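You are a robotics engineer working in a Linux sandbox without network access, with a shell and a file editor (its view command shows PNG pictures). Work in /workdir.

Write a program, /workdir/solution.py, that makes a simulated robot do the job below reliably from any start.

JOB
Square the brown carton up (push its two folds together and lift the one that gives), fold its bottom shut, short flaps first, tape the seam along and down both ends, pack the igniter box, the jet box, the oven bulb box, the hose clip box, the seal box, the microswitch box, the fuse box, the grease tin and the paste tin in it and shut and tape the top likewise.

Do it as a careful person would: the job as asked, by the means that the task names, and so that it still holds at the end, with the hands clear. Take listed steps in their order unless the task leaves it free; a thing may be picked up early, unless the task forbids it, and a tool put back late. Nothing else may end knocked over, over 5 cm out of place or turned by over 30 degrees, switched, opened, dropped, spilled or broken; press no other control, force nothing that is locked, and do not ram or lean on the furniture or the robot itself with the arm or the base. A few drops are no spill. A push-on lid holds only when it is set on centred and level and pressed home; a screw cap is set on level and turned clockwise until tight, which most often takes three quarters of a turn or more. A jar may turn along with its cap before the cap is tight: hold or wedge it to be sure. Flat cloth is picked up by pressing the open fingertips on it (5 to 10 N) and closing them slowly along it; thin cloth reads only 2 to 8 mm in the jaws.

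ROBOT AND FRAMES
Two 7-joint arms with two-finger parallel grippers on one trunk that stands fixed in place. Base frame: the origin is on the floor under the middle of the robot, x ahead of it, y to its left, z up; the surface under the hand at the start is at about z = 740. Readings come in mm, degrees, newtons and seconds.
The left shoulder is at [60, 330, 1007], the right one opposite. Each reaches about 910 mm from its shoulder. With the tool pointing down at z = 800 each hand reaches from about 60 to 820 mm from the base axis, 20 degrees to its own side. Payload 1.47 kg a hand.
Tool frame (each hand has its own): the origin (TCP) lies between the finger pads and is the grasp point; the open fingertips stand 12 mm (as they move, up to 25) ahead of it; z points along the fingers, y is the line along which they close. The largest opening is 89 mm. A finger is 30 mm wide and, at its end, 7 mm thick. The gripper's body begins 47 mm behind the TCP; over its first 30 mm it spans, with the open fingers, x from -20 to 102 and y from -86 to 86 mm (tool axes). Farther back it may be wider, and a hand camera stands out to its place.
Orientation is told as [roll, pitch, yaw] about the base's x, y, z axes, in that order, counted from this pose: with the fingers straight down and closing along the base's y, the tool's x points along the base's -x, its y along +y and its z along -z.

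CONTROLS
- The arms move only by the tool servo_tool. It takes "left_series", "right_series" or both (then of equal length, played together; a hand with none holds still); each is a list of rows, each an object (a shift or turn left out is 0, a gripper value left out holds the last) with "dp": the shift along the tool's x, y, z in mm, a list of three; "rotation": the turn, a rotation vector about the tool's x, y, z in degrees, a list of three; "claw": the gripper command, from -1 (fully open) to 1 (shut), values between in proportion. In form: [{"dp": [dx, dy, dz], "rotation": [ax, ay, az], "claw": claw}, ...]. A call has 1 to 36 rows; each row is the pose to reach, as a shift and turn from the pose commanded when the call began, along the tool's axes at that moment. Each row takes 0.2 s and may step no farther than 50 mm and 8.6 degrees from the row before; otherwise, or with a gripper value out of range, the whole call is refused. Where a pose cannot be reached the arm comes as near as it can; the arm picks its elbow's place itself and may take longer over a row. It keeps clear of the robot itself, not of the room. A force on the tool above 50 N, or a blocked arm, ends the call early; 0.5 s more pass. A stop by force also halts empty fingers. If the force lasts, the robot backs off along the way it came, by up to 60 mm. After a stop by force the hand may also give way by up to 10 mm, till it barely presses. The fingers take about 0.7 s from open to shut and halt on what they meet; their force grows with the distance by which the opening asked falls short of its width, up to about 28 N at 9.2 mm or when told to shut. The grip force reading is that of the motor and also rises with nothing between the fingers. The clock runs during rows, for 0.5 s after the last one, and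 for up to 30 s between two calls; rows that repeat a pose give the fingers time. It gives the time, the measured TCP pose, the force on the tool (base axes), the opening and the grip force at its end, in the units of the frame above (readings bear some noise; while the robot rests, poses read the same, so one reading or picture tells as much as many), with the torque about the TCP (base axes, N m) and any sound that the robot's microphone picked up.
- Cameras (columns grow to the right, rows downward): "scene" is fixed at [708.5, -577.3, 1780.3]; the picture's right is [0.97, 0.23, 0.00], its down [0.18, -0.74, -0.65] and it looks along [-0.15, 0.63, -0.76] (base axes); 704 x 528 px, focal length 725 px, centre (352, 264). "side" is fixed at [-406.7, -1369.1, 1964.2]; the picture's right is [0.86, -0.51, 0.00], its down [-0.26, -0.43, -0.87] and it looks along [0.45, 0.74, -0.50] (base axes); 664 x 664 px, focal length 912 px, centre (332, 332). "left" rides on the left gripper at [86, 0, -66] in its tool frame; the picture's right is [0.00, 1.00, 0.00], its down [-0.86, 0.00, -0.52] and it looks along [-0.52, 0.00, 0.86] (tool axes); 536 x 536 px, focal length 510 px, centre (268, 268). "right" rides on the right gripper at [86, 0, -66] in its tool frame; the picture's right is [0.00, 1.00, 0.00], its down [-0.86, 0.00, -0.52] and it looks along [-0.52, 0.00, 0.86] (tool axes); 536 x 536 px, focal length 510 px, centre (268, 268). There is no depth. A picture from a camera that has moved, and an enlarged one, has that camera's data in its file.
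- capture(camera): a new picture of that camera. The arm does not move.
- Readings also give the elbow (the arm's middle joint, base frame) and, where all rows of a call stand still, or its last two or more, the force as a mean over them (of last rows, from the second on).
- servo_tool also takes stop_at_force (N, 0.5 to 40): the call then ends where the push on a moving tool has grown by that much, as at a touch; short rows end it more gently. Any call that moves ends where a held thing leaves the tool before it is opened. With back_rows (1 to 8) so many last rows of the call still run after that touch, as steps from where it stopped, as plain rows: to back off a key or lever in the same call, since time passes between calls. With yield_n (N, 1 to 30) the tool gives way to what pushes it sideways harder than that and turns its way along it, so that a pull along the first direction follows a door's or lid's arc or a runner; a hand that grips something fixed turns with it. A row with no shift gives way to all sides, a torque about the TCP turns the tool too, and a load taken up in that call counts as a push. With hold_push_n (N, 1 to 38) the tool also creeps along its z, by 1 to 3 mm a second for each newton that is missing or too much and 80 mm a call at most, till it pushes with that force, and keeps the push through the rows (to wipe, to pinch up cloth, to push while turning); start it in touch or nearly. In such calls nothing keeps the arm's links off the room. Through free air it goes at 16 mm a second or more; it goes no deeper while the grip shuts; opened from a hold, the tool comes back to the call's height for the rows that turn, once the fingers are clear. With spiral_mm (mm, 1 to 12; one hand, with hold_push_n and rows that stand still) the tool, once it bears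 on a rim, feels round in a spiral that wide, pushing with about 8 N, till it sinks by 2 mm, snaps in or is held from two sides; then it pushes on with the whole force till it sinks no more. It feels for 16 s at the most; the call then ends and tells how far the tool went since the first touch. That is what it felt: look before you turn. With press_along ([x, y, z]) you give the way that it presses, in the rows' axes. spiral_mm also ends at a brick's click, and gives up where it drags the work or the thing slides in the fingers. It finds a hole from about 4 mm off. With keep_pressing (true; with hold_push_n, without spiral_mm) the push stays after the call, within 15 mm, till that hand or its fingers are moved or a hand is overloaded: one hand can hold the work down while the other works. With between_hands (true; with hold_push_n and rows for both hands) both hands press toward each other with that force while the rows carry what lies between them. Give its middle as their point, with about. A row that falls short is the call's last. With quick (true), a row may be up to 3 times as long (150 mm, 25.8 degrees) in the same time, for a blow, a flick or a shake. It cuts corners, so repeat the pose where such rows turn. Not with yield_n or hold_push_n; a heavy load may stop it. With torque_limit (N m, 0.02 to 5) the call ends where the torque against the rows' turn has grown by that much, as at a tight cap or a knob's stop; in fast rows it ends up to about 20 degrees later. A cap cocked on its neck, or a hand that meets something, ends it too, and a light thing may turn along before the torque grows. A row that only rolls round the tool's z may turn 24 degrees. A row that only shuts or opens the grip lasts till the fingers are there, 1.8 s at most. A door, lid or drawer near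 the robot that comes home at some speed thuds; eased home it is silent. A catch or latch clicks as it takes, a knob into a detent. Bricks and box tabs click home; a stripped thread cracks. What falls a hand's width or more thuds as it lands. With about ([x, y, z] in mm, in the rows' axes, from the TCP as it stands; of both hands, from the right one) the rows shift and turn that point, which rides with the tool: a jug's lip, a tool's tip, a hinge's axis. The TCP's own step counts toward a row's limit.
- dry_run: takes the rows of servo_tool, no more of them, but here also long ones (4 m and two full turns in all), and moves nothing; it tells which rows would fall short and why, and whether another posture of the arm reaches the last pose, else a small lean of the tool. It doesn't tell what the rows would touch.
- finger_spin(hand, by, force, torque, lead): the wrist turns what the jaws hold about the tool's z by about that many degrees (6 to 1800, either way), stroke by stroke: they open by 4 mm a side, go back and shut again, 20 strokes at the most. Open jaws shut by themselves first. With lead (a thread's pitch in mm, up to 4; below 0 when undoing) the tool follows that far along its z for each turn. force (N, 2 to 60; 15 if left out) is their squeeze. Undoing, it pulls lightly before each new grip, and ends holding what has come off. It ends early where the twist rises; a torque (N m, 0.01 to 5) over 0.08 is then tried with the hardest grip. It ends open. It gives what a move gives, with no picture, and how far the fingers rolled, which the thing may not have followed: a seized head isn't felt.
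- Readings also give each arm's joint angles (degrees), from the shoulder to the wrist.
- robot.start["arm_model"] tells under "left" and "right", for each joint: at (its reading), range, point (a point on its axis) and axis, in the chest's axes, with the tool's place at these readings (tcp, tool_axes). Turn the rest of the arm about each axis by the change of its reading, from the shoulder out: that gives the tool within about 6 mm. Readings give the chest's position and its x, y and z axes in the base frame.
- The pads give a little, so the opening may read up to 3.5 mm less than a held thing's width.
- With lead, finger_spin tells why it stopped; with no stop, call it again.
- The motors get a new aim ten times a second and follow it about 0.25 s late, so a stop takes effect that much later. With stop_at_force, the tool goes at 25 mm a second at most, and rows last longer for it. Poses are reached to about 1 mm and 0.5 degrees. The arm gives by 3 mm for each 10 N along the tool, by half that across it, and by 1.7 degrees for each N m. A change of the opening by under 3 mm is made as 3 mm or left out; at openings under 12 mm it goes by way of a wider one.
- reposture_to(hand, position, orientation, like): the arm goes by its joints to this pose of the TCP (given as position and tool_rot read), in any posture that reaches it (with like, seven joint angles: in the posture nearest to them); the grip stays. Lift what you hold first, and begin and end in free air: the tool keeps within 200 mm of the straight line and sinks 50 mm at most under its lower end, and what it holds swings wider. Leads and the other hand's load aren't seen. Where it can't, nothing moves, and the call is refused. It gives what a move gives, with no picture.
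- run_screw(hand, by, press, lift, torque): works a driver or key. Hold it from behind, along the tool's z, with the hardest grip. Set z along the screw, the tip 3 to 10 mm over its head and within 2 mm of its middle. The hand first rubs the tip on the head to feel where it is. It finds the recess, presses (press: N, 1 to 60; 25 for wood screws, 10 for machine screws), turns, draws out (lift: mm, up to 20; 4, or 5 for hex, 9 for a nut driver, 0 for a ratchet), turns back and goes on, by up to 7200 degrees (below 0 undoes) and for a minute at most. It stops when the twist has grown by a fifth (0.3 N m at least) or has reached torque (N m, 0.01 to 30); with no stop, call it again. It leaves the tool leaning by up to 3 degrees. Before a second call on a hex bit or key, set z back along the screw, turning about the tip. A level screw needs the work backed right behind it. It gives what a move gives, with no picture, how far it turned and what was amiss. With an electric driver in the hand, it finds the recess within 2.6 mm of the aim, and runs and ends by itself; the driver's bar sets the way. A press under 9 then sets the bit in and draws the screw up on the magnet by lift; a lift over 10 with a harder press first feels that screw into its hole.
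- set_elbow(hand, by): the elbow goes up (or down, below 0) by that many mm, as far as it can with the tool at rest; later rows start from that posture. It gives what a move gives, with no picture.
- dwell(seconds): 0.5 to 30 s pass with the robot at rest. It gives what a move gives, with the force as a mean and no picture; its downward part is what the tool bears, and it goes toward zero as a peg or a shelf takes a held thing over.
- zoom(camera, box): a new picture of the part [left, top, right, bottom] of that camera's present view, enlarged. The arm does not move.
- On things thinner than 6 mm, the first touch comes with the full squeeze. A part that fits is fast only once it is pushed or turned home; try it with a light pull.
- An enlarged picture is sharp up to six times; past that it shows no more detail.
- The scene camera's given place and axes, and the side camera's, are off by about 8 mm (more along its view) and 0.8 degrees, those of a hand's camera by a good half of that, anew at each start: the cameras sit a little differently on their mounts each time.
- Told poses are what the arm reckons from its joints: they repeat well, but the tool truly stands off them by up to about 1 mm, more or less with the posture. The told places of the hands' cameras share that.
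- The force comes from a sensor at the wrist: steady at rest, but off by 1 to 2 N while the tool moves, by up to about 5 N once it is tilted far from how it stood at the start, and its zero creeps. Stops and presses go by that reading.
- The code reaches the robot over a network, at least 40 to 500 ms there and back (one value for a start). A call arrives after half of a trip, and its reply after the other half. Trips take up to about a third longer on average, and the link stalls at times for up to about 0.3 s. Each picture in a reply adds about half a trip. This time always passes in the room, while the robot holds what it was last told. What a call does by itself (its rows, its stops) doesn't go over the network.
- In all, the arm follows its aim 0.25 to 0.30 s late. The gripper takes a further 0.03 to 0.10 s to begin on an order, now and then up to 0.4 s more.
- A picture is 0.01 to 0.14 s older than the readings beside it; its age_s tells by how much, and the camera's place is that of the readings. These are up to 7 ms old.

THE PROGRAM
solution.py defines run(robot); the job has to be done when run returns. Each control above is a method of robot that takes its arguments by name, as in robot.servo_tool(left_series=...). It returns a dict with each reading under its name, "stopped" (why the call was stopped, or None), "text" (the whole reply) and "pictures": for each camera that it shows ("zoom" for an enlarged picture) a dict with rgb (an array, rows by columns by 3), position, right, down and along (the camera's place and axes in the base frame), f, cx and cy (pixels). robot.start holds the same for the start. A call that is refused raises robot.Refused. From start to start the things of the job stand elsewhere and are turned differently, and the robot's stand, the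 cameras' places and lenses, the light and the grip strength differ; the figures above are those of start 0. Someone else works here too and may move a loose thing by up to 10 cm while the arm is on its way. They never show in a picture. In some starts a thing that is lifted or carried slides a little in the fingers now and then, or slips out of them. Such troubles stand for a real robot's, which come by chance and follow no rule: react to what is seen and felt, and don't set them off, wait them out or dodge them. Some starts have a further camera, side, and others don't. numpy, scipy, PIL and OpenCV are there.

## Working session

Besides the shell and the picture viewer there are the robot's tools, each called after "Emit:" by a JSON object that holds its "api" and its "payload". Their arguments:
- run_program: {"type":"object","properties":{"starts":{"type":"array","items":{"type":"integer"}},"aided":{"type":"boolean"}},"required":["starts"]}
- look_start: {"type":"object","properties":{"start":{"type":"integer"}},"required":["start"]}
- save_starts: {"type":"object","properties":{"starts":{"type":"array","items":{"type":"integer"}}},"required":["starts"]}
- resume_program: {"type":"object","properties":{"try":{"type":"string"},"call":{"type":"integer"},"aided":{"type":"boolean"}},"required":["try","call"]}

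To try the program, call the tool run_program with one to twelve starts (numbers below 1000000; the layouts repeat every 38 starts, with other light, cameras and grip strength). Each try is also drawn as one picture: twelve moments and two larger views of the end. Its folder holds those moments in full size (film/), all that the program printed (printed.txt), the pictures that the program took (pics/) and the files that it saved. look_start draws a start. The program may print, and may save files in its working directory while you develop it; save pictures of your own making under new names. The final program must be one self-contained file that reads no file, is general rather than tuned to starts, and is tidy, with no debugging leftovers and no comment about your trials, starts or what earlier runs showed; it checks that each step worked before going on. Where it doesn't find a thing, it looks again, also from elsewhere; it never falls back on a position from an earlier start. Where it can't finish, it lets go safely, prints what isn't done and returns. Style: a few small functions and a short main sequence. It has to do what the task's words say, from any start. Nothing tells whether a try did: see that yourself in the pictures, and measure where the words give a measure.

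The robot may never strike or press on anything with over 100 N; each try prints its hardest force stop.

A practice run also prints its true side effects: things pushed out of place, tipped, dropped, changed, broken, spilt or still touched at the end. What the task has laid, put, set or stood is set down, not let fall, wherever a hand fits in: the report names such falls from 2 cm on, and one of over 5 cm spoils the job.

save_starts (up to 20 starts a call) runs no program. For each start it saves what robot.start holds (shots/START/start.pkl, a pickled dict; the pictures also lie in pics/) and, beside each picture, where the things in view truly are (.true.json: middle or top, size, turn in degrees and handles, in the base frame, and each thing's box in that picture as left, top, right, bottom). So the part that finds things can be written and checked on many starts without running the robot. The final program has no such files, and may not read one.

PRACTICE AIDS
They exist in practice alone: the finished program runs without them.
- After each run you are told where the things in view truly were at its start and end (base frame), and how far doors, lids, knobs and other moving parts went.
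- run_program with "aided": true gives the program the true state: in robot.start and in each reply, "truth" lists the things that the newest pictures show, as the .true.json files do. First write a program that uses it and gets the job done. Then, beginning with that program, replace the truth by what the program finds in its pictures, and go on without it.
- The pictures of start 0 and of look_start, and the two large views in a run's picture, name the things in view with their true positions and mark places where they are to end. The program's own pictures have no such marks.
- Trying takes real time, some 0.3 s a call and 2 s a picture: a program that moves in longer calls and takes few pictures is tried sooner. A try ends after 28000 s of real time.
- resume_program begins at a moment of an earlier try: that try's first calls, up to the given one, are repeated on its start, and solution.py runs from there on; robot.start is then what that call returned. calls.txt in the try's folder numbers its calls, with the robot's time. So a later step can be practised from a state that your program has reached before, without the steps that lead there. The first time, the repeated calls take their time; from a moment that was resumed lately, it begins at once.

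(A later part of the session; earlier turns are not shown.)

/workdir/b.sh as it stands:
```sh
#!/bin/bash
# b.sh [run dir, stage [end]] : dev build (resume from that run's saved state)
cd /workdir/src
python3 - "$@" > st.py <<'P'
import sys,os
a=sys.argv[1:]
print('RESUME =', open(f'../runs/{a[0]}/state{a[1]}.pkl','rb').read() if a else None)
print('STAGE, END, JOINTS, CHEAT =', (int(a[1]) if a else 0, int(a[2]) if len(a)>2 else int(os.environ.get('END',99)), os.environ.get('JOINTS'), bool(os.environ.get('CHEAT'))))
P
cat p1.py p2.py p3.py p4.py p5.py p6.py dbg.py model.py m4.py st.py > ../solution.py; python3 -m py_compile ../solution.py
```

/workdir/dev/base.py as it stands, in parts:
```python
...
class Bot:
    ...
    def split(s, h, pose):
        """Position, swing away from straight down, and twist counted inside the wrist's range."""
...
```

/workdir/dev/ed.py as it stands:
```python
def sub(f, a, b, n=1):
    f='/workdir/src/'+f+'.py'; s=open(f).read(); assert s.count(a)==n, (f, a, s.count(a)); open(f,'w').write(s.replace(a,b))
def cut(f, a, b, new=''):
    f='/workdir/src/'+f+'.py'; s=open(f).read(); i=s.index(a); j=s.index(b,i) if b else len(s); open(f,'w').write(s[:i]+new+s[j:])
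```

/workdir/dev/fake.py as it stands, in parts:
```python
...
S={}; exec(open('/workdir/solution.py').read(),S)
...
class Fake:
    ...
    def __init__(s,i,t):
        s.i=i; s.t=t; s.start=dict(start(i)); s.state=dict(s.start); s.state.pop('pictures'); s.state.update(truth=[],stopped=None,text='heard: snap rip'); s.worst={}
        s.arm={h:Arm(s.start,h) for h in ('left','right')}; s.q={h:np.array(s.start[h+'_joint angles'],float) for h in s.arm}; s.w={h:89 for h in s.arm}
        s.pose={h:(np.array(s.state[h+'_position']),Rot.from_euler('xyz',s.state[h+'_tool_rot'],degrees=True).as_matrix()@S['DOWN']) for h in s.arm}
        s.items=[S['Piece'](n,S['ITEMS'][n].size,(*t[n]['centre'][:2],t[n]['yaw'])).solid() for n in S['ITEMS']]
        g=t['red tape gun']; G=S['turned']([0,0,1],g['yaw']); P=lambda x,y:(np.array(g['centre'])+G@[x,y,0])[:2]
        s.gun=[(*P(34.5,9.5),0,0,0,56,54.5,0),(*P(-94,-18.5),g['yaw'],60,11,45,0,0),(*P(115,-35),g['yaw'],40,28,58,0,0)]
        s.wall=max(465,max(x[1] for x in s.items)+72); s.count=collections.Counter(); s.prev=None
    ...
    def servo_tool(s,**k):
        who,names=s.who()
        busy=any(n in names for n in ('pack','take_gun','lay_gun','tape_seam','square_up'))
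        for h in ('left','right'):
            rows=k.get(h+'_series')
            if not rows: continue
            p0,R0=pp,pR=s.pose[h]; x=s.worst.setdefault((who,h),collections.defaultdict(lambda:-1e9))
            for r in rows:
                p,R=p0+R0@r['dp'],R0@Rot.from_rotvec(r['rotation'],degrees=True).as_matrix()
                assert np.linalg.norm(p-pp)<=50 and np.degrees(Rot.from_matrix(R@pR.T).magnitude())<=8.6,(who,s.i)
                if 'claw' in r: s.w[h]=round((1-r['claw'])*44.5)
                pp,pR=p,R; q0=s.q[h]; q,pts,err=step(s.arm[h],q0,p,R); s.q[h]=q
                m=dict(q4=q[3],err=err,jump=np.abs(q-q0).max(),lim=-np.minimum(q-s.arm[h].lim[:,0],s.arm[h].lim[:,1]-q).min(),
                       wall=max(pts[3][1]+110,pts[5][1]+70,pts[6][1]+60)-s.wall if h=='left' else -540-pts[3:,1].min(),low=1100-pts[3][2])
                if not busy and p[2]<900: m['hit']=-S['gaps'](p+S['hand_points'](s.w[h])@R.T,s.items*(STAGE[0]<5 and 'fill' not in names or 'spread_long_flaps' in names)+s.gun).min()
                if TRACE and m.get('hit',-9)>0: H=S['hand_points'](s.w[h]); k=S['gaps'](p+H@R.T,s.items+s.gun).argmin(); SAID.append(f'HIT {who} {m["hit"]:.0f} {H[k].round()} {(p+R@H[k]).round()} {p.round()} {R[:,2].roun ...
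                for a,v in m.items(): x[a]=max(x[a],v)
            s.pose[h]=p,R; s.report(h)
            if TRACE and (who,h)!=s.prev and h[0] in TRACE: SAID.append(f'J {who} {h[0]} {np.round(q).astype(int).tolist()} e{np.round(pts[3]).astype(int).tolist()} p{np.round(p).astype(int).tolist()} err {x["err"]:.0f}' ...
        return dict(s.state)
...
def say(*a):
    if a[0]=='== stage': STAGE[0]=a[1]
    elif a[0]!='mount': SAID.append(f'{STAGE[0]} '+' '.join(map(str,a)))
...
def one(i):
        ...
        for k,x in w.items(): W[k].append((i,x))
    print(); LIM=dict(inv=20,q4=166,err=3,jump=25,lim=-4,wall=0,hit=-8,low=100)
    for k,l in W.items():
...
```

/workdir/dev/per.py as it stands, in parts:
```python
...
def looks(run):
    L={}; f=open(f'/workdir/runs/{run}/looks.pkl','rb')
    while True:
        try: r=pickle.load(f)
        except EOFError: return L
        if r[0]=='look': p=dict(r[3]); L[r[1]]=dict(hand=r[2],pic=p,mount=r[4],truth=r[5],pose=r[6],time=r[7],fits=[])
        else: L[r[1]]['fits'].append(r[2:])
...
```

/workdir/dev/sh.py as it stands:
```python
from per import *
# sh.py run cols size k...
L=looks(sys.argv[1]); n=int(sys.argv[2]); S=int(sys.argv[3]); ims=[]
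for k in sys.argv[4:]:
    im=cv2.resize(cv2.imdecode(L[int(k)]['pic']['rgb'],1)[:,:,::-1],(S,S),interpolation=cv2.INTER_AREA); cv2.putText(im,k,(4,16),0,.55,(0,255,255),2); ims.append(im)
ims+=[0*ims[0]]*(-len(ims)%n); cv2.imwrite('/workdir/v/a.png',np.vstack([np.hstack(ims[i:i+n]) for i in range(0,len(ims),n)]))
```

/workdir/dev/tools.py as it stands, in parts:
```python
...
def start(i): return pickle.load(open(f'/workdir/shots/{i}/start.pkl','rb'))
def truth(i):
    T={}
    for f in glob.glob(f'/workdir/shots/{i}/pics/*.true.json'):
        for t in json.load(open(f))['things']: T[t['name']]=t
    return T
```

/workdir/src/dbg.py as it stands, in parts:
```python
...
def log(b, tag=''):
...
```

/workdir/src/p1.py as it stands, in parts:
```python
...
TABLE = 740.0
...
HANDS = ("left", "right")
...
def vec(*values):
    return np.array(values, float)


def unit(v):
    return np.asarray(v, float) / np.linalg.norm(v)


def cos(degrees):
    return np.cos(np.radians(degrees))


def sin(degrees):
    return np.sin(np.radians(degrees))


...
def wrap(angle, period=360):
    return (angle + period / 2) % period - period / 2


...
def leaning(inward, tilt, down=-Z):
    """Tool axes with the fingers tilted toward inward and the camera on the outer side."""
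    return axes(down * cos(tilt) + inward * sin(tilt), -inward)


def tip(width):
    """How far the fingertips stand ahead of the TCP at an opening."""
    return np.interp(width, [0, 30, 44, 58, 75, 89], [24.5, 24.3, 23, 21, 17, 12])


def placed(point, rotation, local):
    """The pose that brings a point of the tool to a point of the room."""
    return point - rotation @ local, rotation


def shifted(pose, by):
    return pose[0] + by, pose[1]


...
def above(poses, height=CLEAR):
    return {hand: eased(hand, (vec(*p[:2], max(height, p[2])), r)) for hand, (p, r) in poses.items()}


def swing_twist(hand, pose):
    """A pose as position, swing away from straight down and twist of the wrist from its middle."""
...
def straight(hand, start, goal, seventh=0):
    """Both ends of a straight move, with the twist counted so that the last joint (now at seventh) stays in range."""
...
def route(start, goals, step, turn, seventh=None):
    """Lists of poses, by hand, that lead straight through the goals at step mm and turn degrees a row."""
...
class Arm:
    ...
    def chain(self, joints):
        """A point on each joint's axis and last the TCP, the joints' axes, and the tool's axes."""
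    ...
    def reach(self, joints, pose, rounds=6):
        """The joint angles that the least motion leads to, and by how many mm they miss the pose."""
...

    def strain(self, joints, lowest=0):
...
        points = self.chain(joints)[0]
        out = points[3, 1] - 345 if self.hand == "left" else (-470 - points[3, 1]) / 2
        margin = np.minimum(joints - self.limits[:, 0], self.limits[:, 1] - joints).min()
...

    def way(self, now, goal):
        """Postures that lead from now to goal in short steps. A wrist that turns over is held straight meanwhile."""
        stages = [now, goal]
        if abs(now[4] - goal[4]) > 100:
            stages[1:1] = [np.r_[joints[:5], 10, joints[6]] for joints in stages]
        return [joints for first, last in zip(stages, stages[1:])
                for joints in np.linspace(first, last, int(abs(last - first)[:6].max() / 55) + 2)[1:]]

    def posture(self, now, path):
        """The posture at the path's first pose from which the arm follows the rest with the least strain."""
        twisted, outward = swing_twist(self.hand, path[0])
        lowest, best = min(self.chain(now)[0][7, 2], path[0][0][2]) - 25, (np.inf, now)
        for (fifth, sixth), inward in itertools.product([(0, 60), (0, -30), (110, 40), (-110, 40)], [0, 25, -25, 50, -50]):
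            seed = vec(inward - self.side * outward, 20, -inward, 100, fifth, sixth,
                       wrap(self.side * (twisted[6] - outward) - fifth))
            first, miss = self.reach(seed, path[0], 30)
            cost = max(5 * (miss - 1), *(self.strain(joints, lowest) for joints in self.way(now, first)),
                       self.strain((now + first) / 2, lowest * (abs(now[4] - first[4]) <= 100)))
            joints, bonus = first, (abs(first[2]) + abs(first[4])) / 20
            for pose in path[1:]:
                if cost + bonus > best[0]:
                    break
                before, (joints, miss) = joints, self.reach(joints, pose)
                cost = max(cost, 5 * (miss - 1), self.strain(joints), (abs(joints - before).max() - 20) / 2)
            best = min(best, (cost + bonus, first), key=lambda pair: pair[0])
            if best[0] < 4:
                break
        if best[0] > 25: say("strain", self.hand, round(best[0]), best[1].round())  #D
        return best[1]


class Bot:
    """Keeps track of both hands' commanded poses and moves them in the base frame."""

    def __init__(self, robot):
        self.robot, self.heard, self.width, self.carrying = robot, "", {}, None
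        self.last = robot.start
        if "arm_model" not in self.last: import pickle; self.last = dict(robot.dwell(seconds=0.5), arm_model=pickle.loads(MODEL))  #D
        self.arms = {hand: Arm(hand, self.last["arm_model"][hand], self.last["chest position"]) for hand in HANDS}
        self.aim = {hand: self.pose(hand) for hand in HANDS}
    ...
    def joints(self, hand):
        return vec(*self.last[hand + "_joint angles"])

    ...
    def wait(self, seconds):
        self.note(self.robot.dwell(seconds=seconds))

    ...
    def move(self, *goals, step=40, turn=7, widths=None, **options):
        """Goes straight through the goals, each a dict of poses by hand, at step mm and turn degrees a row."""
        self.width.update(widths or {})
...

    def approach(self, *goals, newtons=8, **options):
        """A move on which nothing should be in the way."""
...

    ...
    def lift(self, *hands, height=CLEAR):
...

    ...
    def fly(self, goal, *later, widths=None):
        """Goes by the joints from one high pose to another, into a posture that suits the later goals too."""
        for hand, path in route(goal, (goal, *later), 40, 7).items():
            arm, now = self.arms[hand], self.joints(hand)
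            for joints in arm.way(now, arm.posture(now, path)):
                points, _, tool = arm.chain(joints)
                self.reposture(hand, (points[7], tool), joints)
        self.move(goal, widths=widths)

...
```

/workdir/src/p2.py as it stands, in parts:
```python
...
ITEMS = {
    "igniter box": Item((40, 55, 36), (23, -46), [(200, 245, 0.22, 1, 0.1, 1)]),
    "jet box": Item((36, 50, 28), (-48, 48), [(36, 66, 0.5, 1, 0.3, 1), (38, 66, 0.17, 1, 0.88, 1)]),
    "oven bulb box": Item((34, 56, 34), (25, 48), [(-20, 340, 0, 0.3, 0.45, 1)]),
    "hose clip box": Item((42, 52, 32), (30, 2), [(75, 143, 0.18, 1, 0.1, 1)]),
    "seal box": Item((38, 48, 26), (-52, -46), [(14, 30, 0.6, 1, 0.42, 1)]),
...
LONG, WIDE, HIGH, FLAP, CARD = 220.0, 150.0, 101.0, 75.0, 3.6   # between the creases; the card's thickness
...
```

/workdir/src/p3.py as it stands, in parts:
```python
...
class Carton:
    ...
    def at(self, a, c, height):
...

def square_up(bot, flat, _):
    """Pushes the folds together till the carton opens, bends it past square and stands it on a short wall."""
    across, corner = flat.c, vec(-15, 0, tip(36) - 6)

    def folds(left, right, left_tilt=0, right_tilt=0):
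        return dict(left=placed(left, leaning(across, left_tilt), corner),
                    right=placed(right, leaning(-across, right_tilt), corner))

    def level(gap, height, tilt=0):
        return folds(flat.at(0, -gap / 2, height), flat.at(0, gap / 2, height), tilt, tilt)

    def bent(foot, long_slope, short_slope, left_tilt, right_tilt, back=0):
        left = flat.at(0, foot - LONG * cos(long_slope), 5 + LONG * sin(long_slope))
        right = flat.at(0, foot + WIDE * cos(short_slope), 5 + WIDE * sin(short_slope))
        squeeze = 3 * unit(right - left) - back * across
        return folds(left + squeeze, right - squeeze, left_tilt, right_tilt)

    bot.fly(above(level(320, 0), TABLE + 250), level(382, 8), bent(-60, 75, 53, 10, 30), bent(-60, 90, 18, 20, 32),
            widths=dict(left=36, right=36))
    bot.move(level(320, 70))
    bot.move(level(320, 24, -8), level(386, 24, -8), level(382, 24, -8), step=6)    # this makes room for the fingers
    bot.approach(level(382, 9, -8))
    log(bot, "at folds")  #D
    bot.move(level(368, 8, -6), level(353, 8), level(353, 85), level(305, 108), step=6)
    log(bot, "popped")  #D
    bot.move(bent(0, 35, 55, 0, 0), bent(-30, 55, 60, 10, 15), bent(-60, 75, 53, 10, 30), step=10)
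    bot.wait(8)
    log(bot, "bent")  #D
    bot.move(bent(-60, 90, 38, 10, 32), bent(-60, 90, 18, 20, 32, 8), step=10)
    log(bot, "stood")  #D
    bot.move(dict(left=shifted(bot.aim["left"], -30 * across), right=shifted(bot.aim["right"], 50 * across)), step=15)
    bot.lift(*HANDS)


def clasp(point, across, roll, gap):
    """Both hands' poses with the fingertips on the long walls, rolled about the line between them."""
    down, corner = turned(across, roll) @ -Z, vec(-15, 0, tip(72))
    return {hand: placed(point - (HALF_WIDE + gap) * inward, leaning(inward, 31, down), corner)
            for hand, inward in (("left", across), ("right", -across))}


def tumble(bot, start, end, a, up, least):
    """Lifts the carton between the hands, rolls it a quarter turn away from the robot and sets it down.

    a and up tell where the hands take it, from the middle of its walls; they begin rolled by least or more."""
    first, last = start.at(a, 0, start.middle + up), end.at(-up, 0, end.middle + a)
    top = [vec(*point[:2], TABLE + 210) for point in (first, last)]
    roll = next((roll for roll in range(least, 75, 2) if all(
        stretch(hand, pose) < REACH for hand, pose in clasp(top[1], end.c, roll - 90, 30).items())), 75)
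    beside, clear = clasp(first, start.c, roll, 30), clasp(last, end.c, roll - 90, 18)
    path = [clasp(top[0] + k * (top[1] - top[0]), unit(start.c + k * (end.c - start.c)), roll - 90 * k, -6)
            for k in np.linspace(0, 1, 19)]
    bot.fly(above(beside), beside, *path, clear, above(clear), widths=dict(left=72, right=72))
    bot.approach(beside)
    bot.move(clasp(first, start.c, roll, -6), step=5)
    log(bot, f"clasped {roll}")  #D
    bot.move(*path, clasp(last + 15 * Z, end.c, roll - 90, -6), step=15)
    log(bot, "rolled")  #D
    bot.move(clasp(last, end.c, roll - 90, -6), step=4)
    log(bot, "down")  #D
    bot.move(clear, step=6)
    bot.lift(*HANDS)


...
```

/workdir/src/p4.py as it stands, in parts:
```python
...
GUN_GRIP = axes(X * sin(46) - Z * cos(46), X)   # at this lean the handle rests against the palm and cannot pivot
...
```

View /workdir/v/a.png

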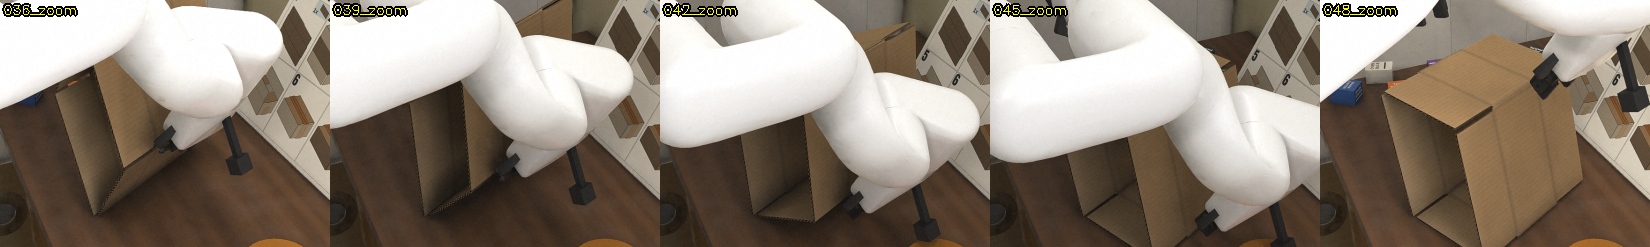

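```bash
cd /workdir/dev && python3 - <<'E'
from ed import *
cut('p3','def square_up','def clasp','''def square_up(bot, flat, _):
    """Pushes the folds together till the carton opens, bends it past square and stands it on a short wall."""
    def folds(left, right, left_tilt, right_tilt, depth):
        corner = vec(-15, 0, tip(36) - depth)
        return dict(left=placed(left, leaning(flat.c, left_tilt), corner),
                    right=placed(right, leaning(-flat.c, right_tilt), corner))

    def level(gap, height, tilt=0):
        return folds(flat.at(0, -gap / 2, height), flat.at(0, gap / 2, height), tilt, tilt, 0)

    def bent(foot, long_slope, short_slope, left_tilt, right_tilt, back=0):
        left = flat.at(0, foot - LONG * cos(long_slope), 5 + LONG * sin(long_slope))
        right = flat.at(0, foot + WIDE * cos(short_slope), 5 + WIDE * sin(short_slope))
        squeeze = 3 * unit(right - left) - back * flat.c
        return folds(left + squeeze, right - squeeze, left_tilt, right_tilt, 14)

    bot.fly(above(level(320, 0), TABLE + 250), level(382, 3, -8), level(305, 100), bent(-60, 75, 53, 10, 30),
            bent(-60, 90, 18, 15, 32), widths=dict(left=36, right=36))
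    bot.move(level(320, 64))
    bot.move(level(320, 18, -8), level(386, 18, -8), level(382, 18, -8), step=6)    # this makes room for the fingers
    bot.approach(level(382, 3, -8))
    log(bot, "at folds")  #D
    bot.move(level(368, 2, -6), level(353, 2), level(353, 79), level(305, 102), step=6)
    log(bot, "popped")  #D
    bot.move(level(305, 88), step=4)        # the carton meets the table, and the fingers slide farther down the folds
    log(bot, "sunk")  #D
    bot.move(bent(0, 35, 55, 0, 0), bent(-30, 55, 60, 10, 15), bent(-60, 75, 53, 10, 30), step=10)
    bot.wait(8)
    log(bot, "bent")  #D
    bot.move(bent(-60, 90, 38, 10, 32), bent(-60, 90, 18, 15, 32), step=8)
    log(bot, "stood")  #D
    bot.move(dict(right=shifted(bot.aim["right"], 25 * flat.c - 20 * Z)), dict(right=shifted(bot.aim["right"], 60 * flat.c)), step=5)
    log(bot, "right off")  #D
    bot.move(dict(left=shifted(bot.aim["left"], -40 * flat.c)), step=3)
    log(bot, "left off")  #D
    bot.lift(*HANDS)


''')
cut('p1','    def strain(','    def way(','''    def strain(self, joints, lowest=0):
        """Grows as a joint nears its stop, the elbow folds up, sinks or sticks out, or the TCP comes under lowest."""
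        points = self.chain(joints)[0]
        out = points[3, 1] - 345 if self.hand == "left" else (-470 - points[3, 1]) / 2
        margin = np.minimum(joints - self.limits[:, 0], self.limits[:, 1] - joints).min()
        return max(0, 4 * (12 - margin), 10 * (joints[3] - 168), out, (1120 - points[3, 2]) / 2, 3 * (lowest - points[7, 2]))

    def lock(self, joints):
        """Grows as the bent arm nears a posture that is singular; from there on its course cannot be foreseen."""
        points, shafts, _ = self.chain(joints)
        freedom = np.linalg.svd(np.c_[np.cross(shafts, points[7] - points[:7]) / 300, shafts], compute_uv=False)[-1]
        return 400 * (0.16 - freedom) * (joints[3] > 75)

''')
sub('p1','''cost = max(cost, 5 * (miss - 1), self.strain(joints), (abs(joints - before).max() - 20) / 2)''','''cost = max(cost, 5 * (miss - 1), self.strain(joints), self.lock(joints), (abs(joints - before).max() - 20) / 2)''')
sub('p1','route(goal, (goal, *later), 40, 7).items()','route(goal, (goal, *later), 25, 5).items()')
sub('p3','''bot.fly(above(beside), beside, *path, clear,''','''bot.fly(above(beside), beside, clasp(first, start.c, roll, -6), *path, clear,''')
s=open('fake.py').read()
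s=s.replace("m=dict(q4=q[3],","m=dict(lock=S['Arm'].lock(s.model[h],q),q4=q[3],").replace("LIM=dict(inv=20,","LIM=dict(lock=28,inv=30,")
s=s.replace("        s.arm={h:Arm","        s.model={h:S['Arm'](h,s.start['arm_model'][h],s.start['chest position']) for h in ('left','right')}\n        s.arm={h:Arm")
open('fake.py','w').write(s)
E
cd /workdir && ./b.sh && cd dev && time OMP_NUM_THREADS=1 python3 fake.py
```

```text
skip 2 skip 4 skip 28 skip 34 
find_things l  wall[5] 27@8,9@16,5@31
find_things/fly l  wall[5] 27@8,9@16,5@31
find_carton0/fly l  wall[1] 4@32
tumble0/fly l  wall[1] 9@19
tumble0 l  lock[8] 52@19,47@29,46@37 jump[4] 32@37,32@19,26@16 wall[2] 12@32,9@19
tumble0 r  lock[3] 56@5,41@35,32@23 jump[1] 33@5
shift0 r  lock[1] 31@22
fold_short_flaps l  lim[1] -3@10
take_gun r  lock[10] 59@31,58@20,50@11 q4[6] 169@9,169@18,167@27 err[2] 14@31,12@20 jump[5] 33@31,31@20,28@11
tape_seam2/fly r  inv[3] 44@5,42@6,41@29
tape_seam2 r  lock[1] 29@14 q4[4] 167@30,167@11,167@24 lim[1] -1@10
lay_gun/fly r  inv[9] 84@29,77@18,73@37 low[1] 124@27
lay_gun r  lock[11] 59@31,58@20,49@11 q4[6] 169@9,169@18,168@27 err[2] 14@31,12@20 jump[4] 33@31,31@20,28@11
return_gun r  lock[15] 47@29,43@12,41@30 q4[6] 169@9,169@18,167@27 jump[12] 34@11,33@7,31@26
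tumble3 l  lock[9] 55@19,47@33,38@13 jump[8] 37@13,30@24,30@3 wall[1] 1@11
tumble3 r  lock[24] 60@16,56@21,56@9 q4[1] 166@33 jump[15] 74@16,58@9,49@0 lim[4] -1@9,-1@25,-1@36 hit[1] -6@21
pack/fly l  wall[1] 1@6
pack l  wall[2] 2@6,1@8
carry l  wall[2] 5@6,3@8
tape_seam6/fly r  inv[1] 31@5
tape_seam6 r  lock[22] 57@16,50@7,50@9 q4[2] 168@30,168@24 lim[10] -0@26,-0@16,-0@8
real	1m29.364s
user	2m53.804s
sys	0m2.604s
```

```bash
cd /workdir/dev && cat > t11.py <<'E'
import sys, fake, numpy as np, itertools
from fake import S
globals().update({k:S[k] for k in 'swing_twist vec wrap'.split()})
lay,who,hand,nth=int(sys.argv[1]),sys.argv[2],sys.argv[3],int(sys.argv[4]); n=[0]
_p=S['Arm'].posture
def posture(self,now,path):
    f=sys._getframe(2).f_code.co_name
    if f==who and self.hand==hand:
        n[0]+=1
        if n[0]==nth:
            tw,outward=swing_twist(self.hand,path[0]); out=[]
            for (a,b),inw in itertools.product([(0,60),(0,-30),(110,40),(-110,40)],[0,25,-25,50,-50,75]):
                q,m=self.reach(vec(inw-self.side*outward,20,-inw,100,a,b,wrap(self.side*(tw[6]-outward)-a)),path[0],30); q0=q; M=np.zeros(7)
                M[6]=max(self.strain(j) for j in self.way(now,q))
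                for p in path[1:]:
                    qb,(q,m)=q,self.reach(q,p); e=self.chain(q)[0][3]
                    M[:6]=np.maximum(M[:6],[5*(m-1),4*(12-np.minimum(q-self.limits[:,0],self.limits[:,1]-q).min()),e[1]-345 if hand=='left' else (-470-e[1])/2,(1120-e[2])/2,self.lock(q),(abs(q-qb).max()-20)/2])
                out.append((M.max(),f'{q0.round().astype(int)} -> {q.round().astype(int)} {M.round().astype(int)}'))
            print('miss lim out low lock jump way'); print(*[s for _,s in sorted(out)[:7]],sep='\n'); sys.exit()
    return _p(self,now,path)
S['Arm'].posture=posture
fake.one(lay)
E
python3 t11.py 19 tumble left 1; python3 t11.py 16 tumble right 3;  python3 t11.py 13 tumble left 3
```

```text
miss lim out low lock jump way
[ 26 -27   4 147  15  20 118] -> [ 14  48  -5  53  55 126 132] [ 0  0 16  0 52 14 19]
[ 11 -28  20 146  32  23 106] -> [  9  48   4  53  50 123 134] [ 0  0  0  0 52 12  0]
[ 30 -27   0 147  11  20 121] -> [ 20  49 -19  52  64 130 130] [ 0  0 24  1 52 20 27]
[ 152   43 -130  141   66   42   83] -> [ 10  48   2  53  51 124 133] [53  0  0  0 45 33  0]
[  6 -29  24 145  36  24 102] -> [  2  48  19  54  42 119 137] [ 0  0  0  0 53  9  0]
[ 23 -27   8 147  19  21 115] -> [ 12  48  -2  53  53 125 133] [ 0  0 10  0 53 16 12]
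[ 19 -27  12 146  23  21 112] -> [ 12  48  -1  53  53 125 133] [ 0  0  8  0 54 20  3]
miss lim out low lock jump way
[ 88 -19 -49 148  40 -25  63] -> [ 155  -39 -124   75   11   90  130] [ 0  0  0  0 24  0  0]
[-25 -22  55 135 121  12   3] -> [-139  -37  130   70   62  113  105] [ 0  0  0  0 29  0  0]
[ 81 -17 -44 149  33 -24  70] -> [ 153  -41 -121   75    9   90  131] [ 0  6  0  0 30  1  0]
[-10 -12  24 148 -41 -25 143] -> [-34  56  82  75 -12  90 145] [ 0  0  1 14 40  0  0]
[ 46 -10 -18 125 170  -2 -65] -> [ 19  29 -12  72  44 102 112] [ 0 70  0  0 35  0 29]
[ 37 -10  -7 126 160  -2 -53] -> [  7  29   6  73  37  98 115] [ 0 70  0  0 38  1  0]
[ 56 -11 -30 125 183  -3 -80] -> [ 30  32 -30  72  51 106 108] [ 0 69  0  0 32  0 78]
miss lim out low lock jump way
[ 146   22 -109  128  135    1   -3] -> [ 35  43 -42  57  60 119 104] [ 0  6  0  0 36  0  0]
[-33 -20  70 127 141   0 -11] -> [-147  -42  143   57   58  117  104] [ 0 17  0  0 39  0  0]
[ 168   13 -134  149    8  -21  114] -> [ 174  -41 -145   61   19  102  121] [ 0 50  0  0 47  1 19]
[  4 -10  35 148  27 -22  95] -> [-17  49  61  61   1  99 131] [ 0  0 50  0 45  0  0]
[ 169   13 -134  149    9  -21  112] -> [ 174  -41 -144   61   18  101  121] [ 0 50  0  0 46  0 23]
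[ 10  -9  31 147  31 -22  91] -> [-20  53  69  61  -5 100 134] [ 0  0 79  6 46  0  0]
[ 41  -7   3 145  44 -25  77] -> [-22  59  79  61 -14 101 139] [  0  25 114  20  54   9   0]
```

```bash
cd /workdir/dev && python3 - <<'E'
from ed import *
cut('p1','    def strain(','class Bot','''    def strain(self, joints, lowest=0, up=0 * Z):
        """Grows as a joint nears its stop, the elbow folds up, sinks or sticks out, the TCP comes under lowest,
        or the tool's direction up tips over."""
        points, _, tool = self.chain(joints)
        out = points[3, 1] - 345 if self.hand == "left" else (-470 - points[3, 1]) / 2
        margin = np.minimum(joints - self.limits[:, 0], self.limits[:, 1] - joints).min()
        return max(0, 4 * (12 - margin), 10 * (joints[3] - 168), out, (1120 - points[3, 2]) / 2,
                   3 * (lowest - points[7, 2]), -30 - 150 * (tool @ up)[2])

    def way(self, now, goal, step):
        """Postures that lead from now to goal. A wrist that turns over is held straight meanwhile."""
        stages = [now, goal]
        if abs(now[4] - goal[4]) > 100:
            stages[1:1] = [np.r_[joints[:5], 10, joints[6]] for joints in stages]
        return [joints for first, last in zip(stages, stages[1:])
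                for joints in np.linspace(first, last, int((abs(last - first) / (1, 1, 1, 1, 1, 1, 3)).max() / step) + 2)[1:]]

    def strains(self, first, path):
        """The strains along a path. It is run several times with a jitter, for a straight wrist may turn either way."""
        noise = np.random.default_rng(0)
        for jitter in (0, 1, 1, 1):
            joints, straightest = first, 90
            for pose in path:
                before, (joints, miss) = joints, self.reach(joints + noise.normal(0, jitter, 7), pose)
                straightest = min(straightest, joints[5])
                yield max(5 * (miss - 1), self.strain(joints), (abs(joints - before).max() - 15) / 2)
            if straightest > 25:
                return

    def posture(self, now, path, up):
        """The posture at the path's first pose from which the arm follows the rest with the least strain."""
        twisted, outward = swing_twist(self.hand, path[0])
        lowest, best = min(self.chain(now)[0][7, 2], path[0][0][2]) - 25, (np.inf, now)
        for (fifth, sixth), inward in itertools.product([(0, 60), (0, -30), (110, 40), (-110, 40)], [0, 25, -25, 50, -50, 75]):
            seed = vec(inward - self.side * outward, 20, -inward, 100, fifth, sixth,
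                       wrap(self.side * (twisted[6] - outward) - fifth))
            first = self.reach(seed, path[0], 30)[0]
            cost, twist = 0, (abs(first[2]) + abs(first[4])) / 20
            for strain in itertools.chain((self.strain(joints, lowest, up) for joints in self.way(now, first, 15)),
                                          self.strains(first, path)):
                cost = max(cost, strain + twist)
                if cost > best[0]:
                    break
            best = min(best, (cost, first), key=lambda pair: pair[0])
            if best[0] < 4:
                break
        if best[0] > 25: say("strain", self.hand, round(best[0]), best[1].round())  #D
        return best[1]


''')
sub('p1','''for joints in arm.way(now, arm.posture(now, path)):''','''up = GUN_GRIP[2] * (self.carrying == hand == "right")
            for joints in arm.way(now, arm.posture(now, path, up), 55):''')
s=open('fake.py').read()
s=s.replace("lock=S['Arm'].lock(s.model[h],q),","").replace("lock=28,","").replace("jump=25","jump=40")
open('fake.py','w').write(s)
E
cd /workdir && ./b.sh && cd dev && time OMP_NUM_THREADS=1 python3 fake.py; grep strain ../v/fake.txt | awk '$5>38{printf "%s:%s%s=%s ",$1,$2,substr($4,1,1),$5}'
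```

```text
skip 2 skip 4 skip 28 skip 34 
find_things l  wall[5] 27@8,9@16,5@31
find_things/fly l  wall[5] 27@8,9@16,5@31
tumble0 l  q4[1] 166@10
fold_short_flaps l  lim[1] -3@10
take_gun r  q4[4] 168@13,167@11,167@17
tape_seam2/fly r  inv[1] 52@10
lay_gun/fly r  wall[4] 25@19,17@33,12@13
lay_gun r  q4[7] 169@24,169@1,169@18 err[1] 12@20
return_gun r  q4[5] 168@13,167@17,167@15 jump[2] 43@33,42@31
tumble3/fly r  wall[1] 15@29
tumble3 r  q4[2] 166@33,166@19 wall[3] 64@29,12@30,10@24 hit[1] -6@21
pack/fly l  wall[1] 3@6
pack l  wall[2] 5@6,1@8
carry l  wall[2] 8@6,3@8
tape_seam6/fly r  inv[3] 31@27,30@14,30@10
tape_seam6 r  lim[4] -0@7,-0@16,-1@10 wall[4] 20@19,17@33,12@13
1:3r=165 3:3r=88 6:3r=88 10:0l=39 10:2r=55 10:4l=45 16:0l=39 19:6r=53 24:3r=159 29:3r=185 30:3r=167 
real	2m5.672s
user	3m59.089s
sys	0m3.573s
```

```bash
cd /workdir/dev && sed -i 's/def posture(self,now,path):/def posture(self,now,path,up):/; s/_p(self,now,path)/_p(self,now,path,up)/; s/self.way(now,q)/self.way(now,q,15)/; s/self.lock(q),/0,/; s/\[:7\]\]/[:5]]/' t11.py; grep -E "^(1|29) .*strain" ../v/fake.txt; python3 t11.py 1 tumble right 3; python3 t11.py 29 tumble right 3
```

```text
1 3 strain right 165 [ 69. -24. -45. 138.  91.   4.  -4.]
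29 3 strain right 185 [ 90. -52. -81. 139. -84.   6. 136.]
miss lim out low lock jump way
[ 11 -16   5 139  98  23  -1] -> [  2  19   3  87  36 100 107] [0 0 0 0 0 0 0]
[ 20 -16  -3 139  97  21  -1] -> [  9  19  -6  86  38 101 106] [0 0 0 0 0 0 0]
[ 39 -17 -21 138  95  15  -2] -> [ 24  20 -25  86  43 104 103] [0 0 0 0 0 0 0]
[ 69 -24 -45 138  91   4  -4] -> [ 41  26 -49  85  50 110  98] [0 0 0 0 0 0 0]
[-14 -18  27 139 100  30   1] -> [-19  20  29  87  29  96 112] [0 0 0 0 0 0 0]
miss lim out low lock jump way
[  8 -16   5 139  95  26   0] -> [  0  27   3  75  35 103 109] [0 0 0 0 0 0 0]
[ 14 -16  -1 139  94  25  -1] -> [  5  27  -3  75  37 104 107] [0 0 0 0 0 0 0]
[ 36 -17 -20 139  92  19  -1] -> [ 19  29 -24  74  45 109 103] [0 0 0 0 0 0 0]
[ 65 -23 -45 139  86   8   0] -> [ 34  35 -49  73  56 116  98] [0 0 0 0 0 0 0]
[ 67 -24 -46 139  85   7   0] -> [ 35  35 -50  73  56 117  98] [0 0 0 0 0 0 0]
```

```bash
cd /workdir/dev && python3 - <<'E'
from ed import *
sub('p1','np.r_[joints[:5], 10, joints[6]]','np.r_[joints[:3], min(joints[3], 120), joints[4], 10, joints[6]]')
sub('p1','A wrist that turns over is held straight meanwhile.','A wrist that turns over is held straight and high meanwhile.')
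s=open('fake.py').read()
s=s.replace("low=100","low=75")
open('fake.py','w').write(s)
E
cd /workdir && ./b.sh && cd dev && time OMP_NUM_THREADS=1 python3 fake.py; grep strain ../v/fake.txt | awk '$5>38{printf "%s:%s%s=%s ",$1,$2,substr($4,1,1),$5}'
python3 sh.py 046_start27 3 500 45 46 47
```

```text
skip 2 skip 4 skip 28 skip 34 
find_things l  wall[5] 27@8,9@16,5@31
find_things/fly l  wall[5] 27@8,9@16,5@31
tumble0 l  q4[1] 166@10
fold_short_flaps/fly l  low[34] 75@9,75@3,75@5
fold_short_flaps/fly r  low[34] 99@24,76@8,76@10
fold_short_flaps l  lim[1] -3@10
fold_long_flaps/fly l  low[34] 75@35,75@5,75@6
fold_long_flaps/fly r  low[34] 75@31,75@13,75@24
take_gun r  q4[4] 168@13,167@11,167@17
tape_seam2/fly r  inv[1] 52@10
lay_gun/fly r  wall[4] 25@19,17@33,12@13
lay_gun r  q4[7] 169@24,169@1,169@18 err[1] 12@20
return_gun r  q4[5] 168@13,167@17,167@15 jump[2] 43@33,42@31
tumble3/fly r  wall[1] 15@29 low[1] 78@1
tumble3 r  q4[2] 166@33,166@19 wall[3] 64@29,12@30,10@24 hit[1] -6@21
pack/fly l  wall[1] 3@6 low[4] 94@10,86@13,83@31
pack l  wall[2] 5@6,1@8
carry l  wall[2] 8@6,3@8
tape_seam6/fly r  inv[3] 31@27,30@14,30@10
tape_seam6 r  lim[4] -0@7,-0@16,-1@10 wall[4] 20@19,17@33,12@13
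1:3r=165 3:3r=88 6:3r=88 10:0l=39 10:2r=55 10:4l=45 16:0l=39 19:6r=53 24:3r=50 29:3r=75 30:3r=50 
real	1m49.618s
user	3m31.967s
sys	0m2.818s
```

View /workdir/v/a.png

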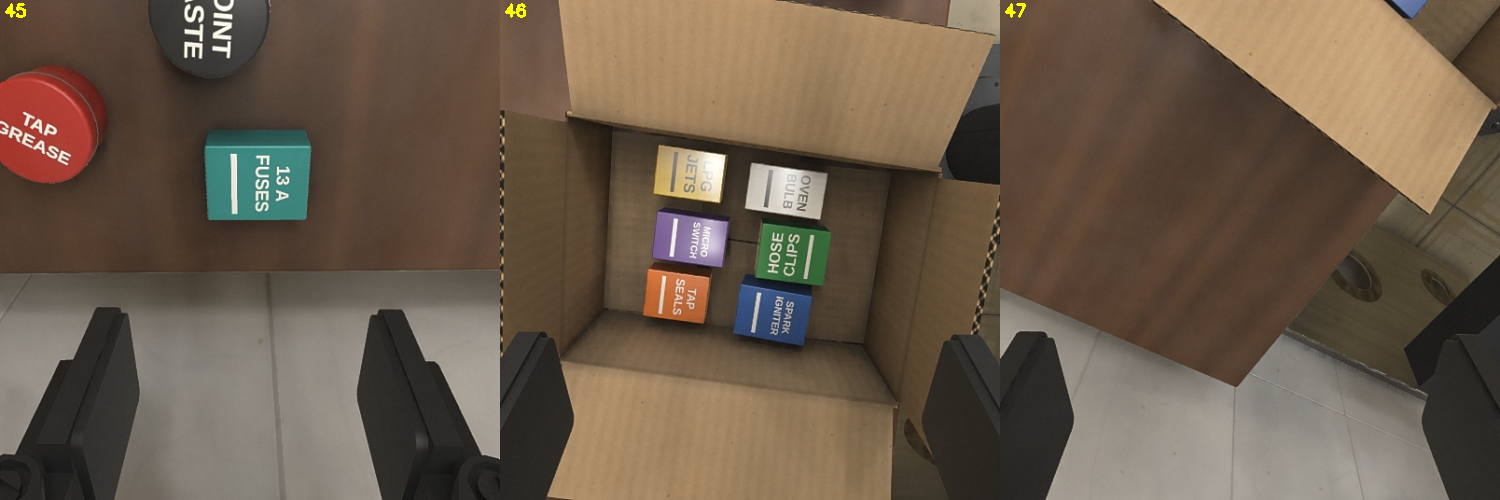

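```bash
cd /workdir/dev && python3 - <<'E'
s=open('t11.py').read()
s=s.replace("M[6]=max(self.strain(j) for j in self.way(now,q,15))","lowest=min(self.chain(now)[0][7,2],path[0][0][2])-25; M[6]=max(self.strain(j,lowest,up) for j in self.way(now,q,15)); M[4]=max(self.strains(q,path))")
s=s.replace("print('miss lim out low lock jump way')","print('miss lim out low jitter jump way',now.round(),lowest)")
open('t11.py','w').write(s)
E
python3 t11.py 1 tumble right 2; python3 t11.py 1 tumble right 3; python3 t11.py 29 tumble right 3
```

```text
miss lim out low jitter jump way [ -0. -17.  -0. 115.  -0.  82.  -0.] 1020.0
[-23 -36  50 146  98  16  36] -> [-16  48  41  51  14 110 120] [0 0 0 0 3 0 0]
[ 32 -23   1 155  47 -12  72] -> [ 19  48 -40  47  62 127 102] [0 0 0 3 5 1 0]
[ 77 -25 -33 145  82 -27  32] -> [ 17  47 -34  47  58 125 103] [0 0 0 0 7 3 0]
[ 34 -23   1 153  53 -12  67] -> [ 18  48 -37  47  60 126 102] [0 0 0 2 7 5 0]
[  0 -25  32 145  98   1  30] -> [ -8  44  21  51  25 112 115] [ 0 17  0  0 21  0  0]
miss lim out low jitter jump way [ 119.   28. -133.  114.   20.   86.  -19.] 1020.0
[ 69 -24 -45 138  91   4  -4] -> [ 41  26 -49  85  50 110  98] [  0   0   0   0   0   0 158]
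[ 84 -32 -55 139  84  -6  -2] -> [ 43  27 -52  85  52 111  97] [  0   0   0   0 164   2 150]
[ 39 -17 -21 138  95  15  -2] -> [ 24  20 -25  86  43 104 103] [  0   0   0   0   0   0 214]
[  91  -31  -85  128 -124  -12 -170] -> [ 192  -65 -214   23 -110 -120  -64] [ 99 203  57  30 224   2  28]
[ 84 -32 -55 139  83  -6  -1] -> [ 182  -77  -40   22   98 -123  -29] [ 92 159  51  58 228   3 154]
miss lim out low jitter jump way [ 119.   28. -133.  114.   20.   86.  -19.] 1020.0
[ 90 -52 -81 139 -84   6 136] -> [136 -61 -91  77 -17  96 143] [ 0 16 66 35 66  0 43]
[ 67 -24 -46 139  85   7   0] -> [ 35  35 -50  73  56 117  98] [  0   0   0   0   0   0 181]
[ 65 -23 -45 139  86   8   0] -> [ 34  35 -49  73  56 116  98] [  0   0   0   0   0   0 182]
[ 36 -17 -20 139  92  19  -1] -> [ 19  29 -24  74  45 109 103] [  0   0   0   0   0   0 226]
[ 75 -28 -52 139  80   2   2] -> [ 180  -78  -31   21   87 -124  -33] [241 165  12  56 245   0 182]
```

```bash
cd /workdir/dev && python3 - <<'E'
from ed import *
cut('p1','    def strain(','    def strains(','''    def strain(self, joints, up=0 * Z):
        """Grows as a joint nears its stop, the elbow folds up, sinks or sticks out, or the tool's direction up tips over."""
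        points, _, tool = self.chain(joints)
        out = points[3, 1] - 345 if self.hand == "left" else (-470 - points[3, 1]) / 2
        margin = np.minimum(joints - self.limits[:, 0], self.limits[:, 1] - joints).min()
        return max(0, 4 * (12 - margin), 10 * (joints[3] - 168), out, (1120 - points[3, 2]) / 2, -30 - 150 * (tool @ up)[2])

    def way(self, now, goal, step):
        """Postures that lead from now to goal without the hand sinking. A wrist that turns over is held straight."""
        stages, lowest = [now, goal], min(self.chain(joints)[0][7, 2] for joints in (now, goal)) - 10
        if abs(now[4] - goal[4]) > 100:
            stages[1:1] = [np.r_[joints[:5], 10, joints[6]] for joints in stages]
        for first, last in zip(stages, stages[1:]):
            for joints in np.linspace(first, last, int((abs(last - first) / (1, 1, 1, 1, 1, 1, 3)).max() / step) + 2)[1:]:
                while self.chain(joints)[0][7, 2] < lowest and joints[3] > 60:
                    joints[3] -= 4
                yield joints

''')
sub('p1','''        lowest, best = min(self.chain(now)[0][7, 2], path[0][0][2]) - 25, (np.inf, now)
''','''        best = np.inf, now
''')
sub('p1','self.strain(joints, lowest, up) for joints in self.way(now, first, 15)','self.strain(joints, up) for joints in self.way(now, first, 20)')
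sub('p1','arm.posture(now, path, up), 55)','arm.posture(now, path, up), 45)')
s=open('fake.py').read().replace("low=75","low=90"); open('fake.py','w').write(s)
E
cd /workdir && ./b.sh && cd dev && time OMP_NUM_THREADS=1 python3 fake.py; grep strain ../v/fake.txt | awk '$5>38{printf "%s:%s%s=%s ",$1,$2,substr($4,1,1),$5}'; awk '$2>425 && $2<545' ../runs/046_start10/calls.txt | tail -1; grep stage ../runs/046_start10/log.txt
```

```text
skip 2 skip 4 skip 28 skip 34 
find_things l  wall[5] 27@8,9@16,5@31
find_things/fly l  wall[5] 27@8,9@16,5@31
tumble0 l  q4[1] 166@10
take_gun r  q4[4] 168@13,167@11,167@17
tape_seam2/fly r  inv[1] 52@10
lay_gun/fly r  wall[4] 25@19,17@33,12@13
lay_gun r  q4[7] 169@24,169@1,169@18 err[1] 12@20
return_gun r  q4[5] 168@13,167@17,167@24 jump[2] 43@33,42@31
tumble3 r  q4[2] 166@33,166@19 hit[1] -6@21
pack/fly l  wall[1] 3@6
pack l  wall[2] 5@6,1@8
carry l  wall[2] 8@6,3@8
tape_seam6/fly r  inv[3] 31@27,30@14,30@10
tape_seam6 r  lim[4] -0@7,-0@16,-1@10 wall[4] 20@19,17@33,12@13
10:0l=39 10:2r=55 16:0l=39 19:6r=52 245 543.8 s servo_tool
== stage 0 at 24.8
== stage 1 at 163.4
== stage 2 at 248.9
== stage 3 at 444.0
== stage 4 at 534.6
== stage 5 at 963.2
== stage 6 at 1052.9
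real	1m44.388s
user	3m22.194s
sys	0m2.758s
```

```bash
cd /workdir/dev && python3 - <<'E'
from per import *
import glob
for d in sorted(glob.glob('../runs/04[2356]_*')):
    run=d[8:]; i=int(run.split('start')[1]); t0=tools.truth(i); seen={n:(0,np.array(t0[n]['centre'])) for n in t0 if n in ITEMS or 'gun' in n}; s=''
    for k,l in looks(run).items():
        if l['time']>560: break
        for n,t in l['truth'].items():
            if n in seen:
                c=np.array(t['centre']); e=np.linalg.norm(c-seen[n][1])
                if e>12 and abs(c[2]-seen[n][1][2])<3: s+=f' {n} {e:.0f}mm in {seen[n][0]:.0f}..{l["time"]:.0f};'
                if abs(c[2]-seen[n][1][2])<3: seen[n]=(l['time'],c)
    print(run,s)
E
```

```text
042_start11 
042_start20  fuse box 20mm in 45..96;
043_start11  jet box 65mm in 533..549;
043_start20  fuse box 23mm in 23..70;
045_start10 
045_start12 
045_start19  igniter box 58mm in 515..528;
045_start27 
046_start10 
046_start13 
046_start27 
046_start8  microswitch box 30mm in 23..71; red tape gun 198mm in 253..293;
```

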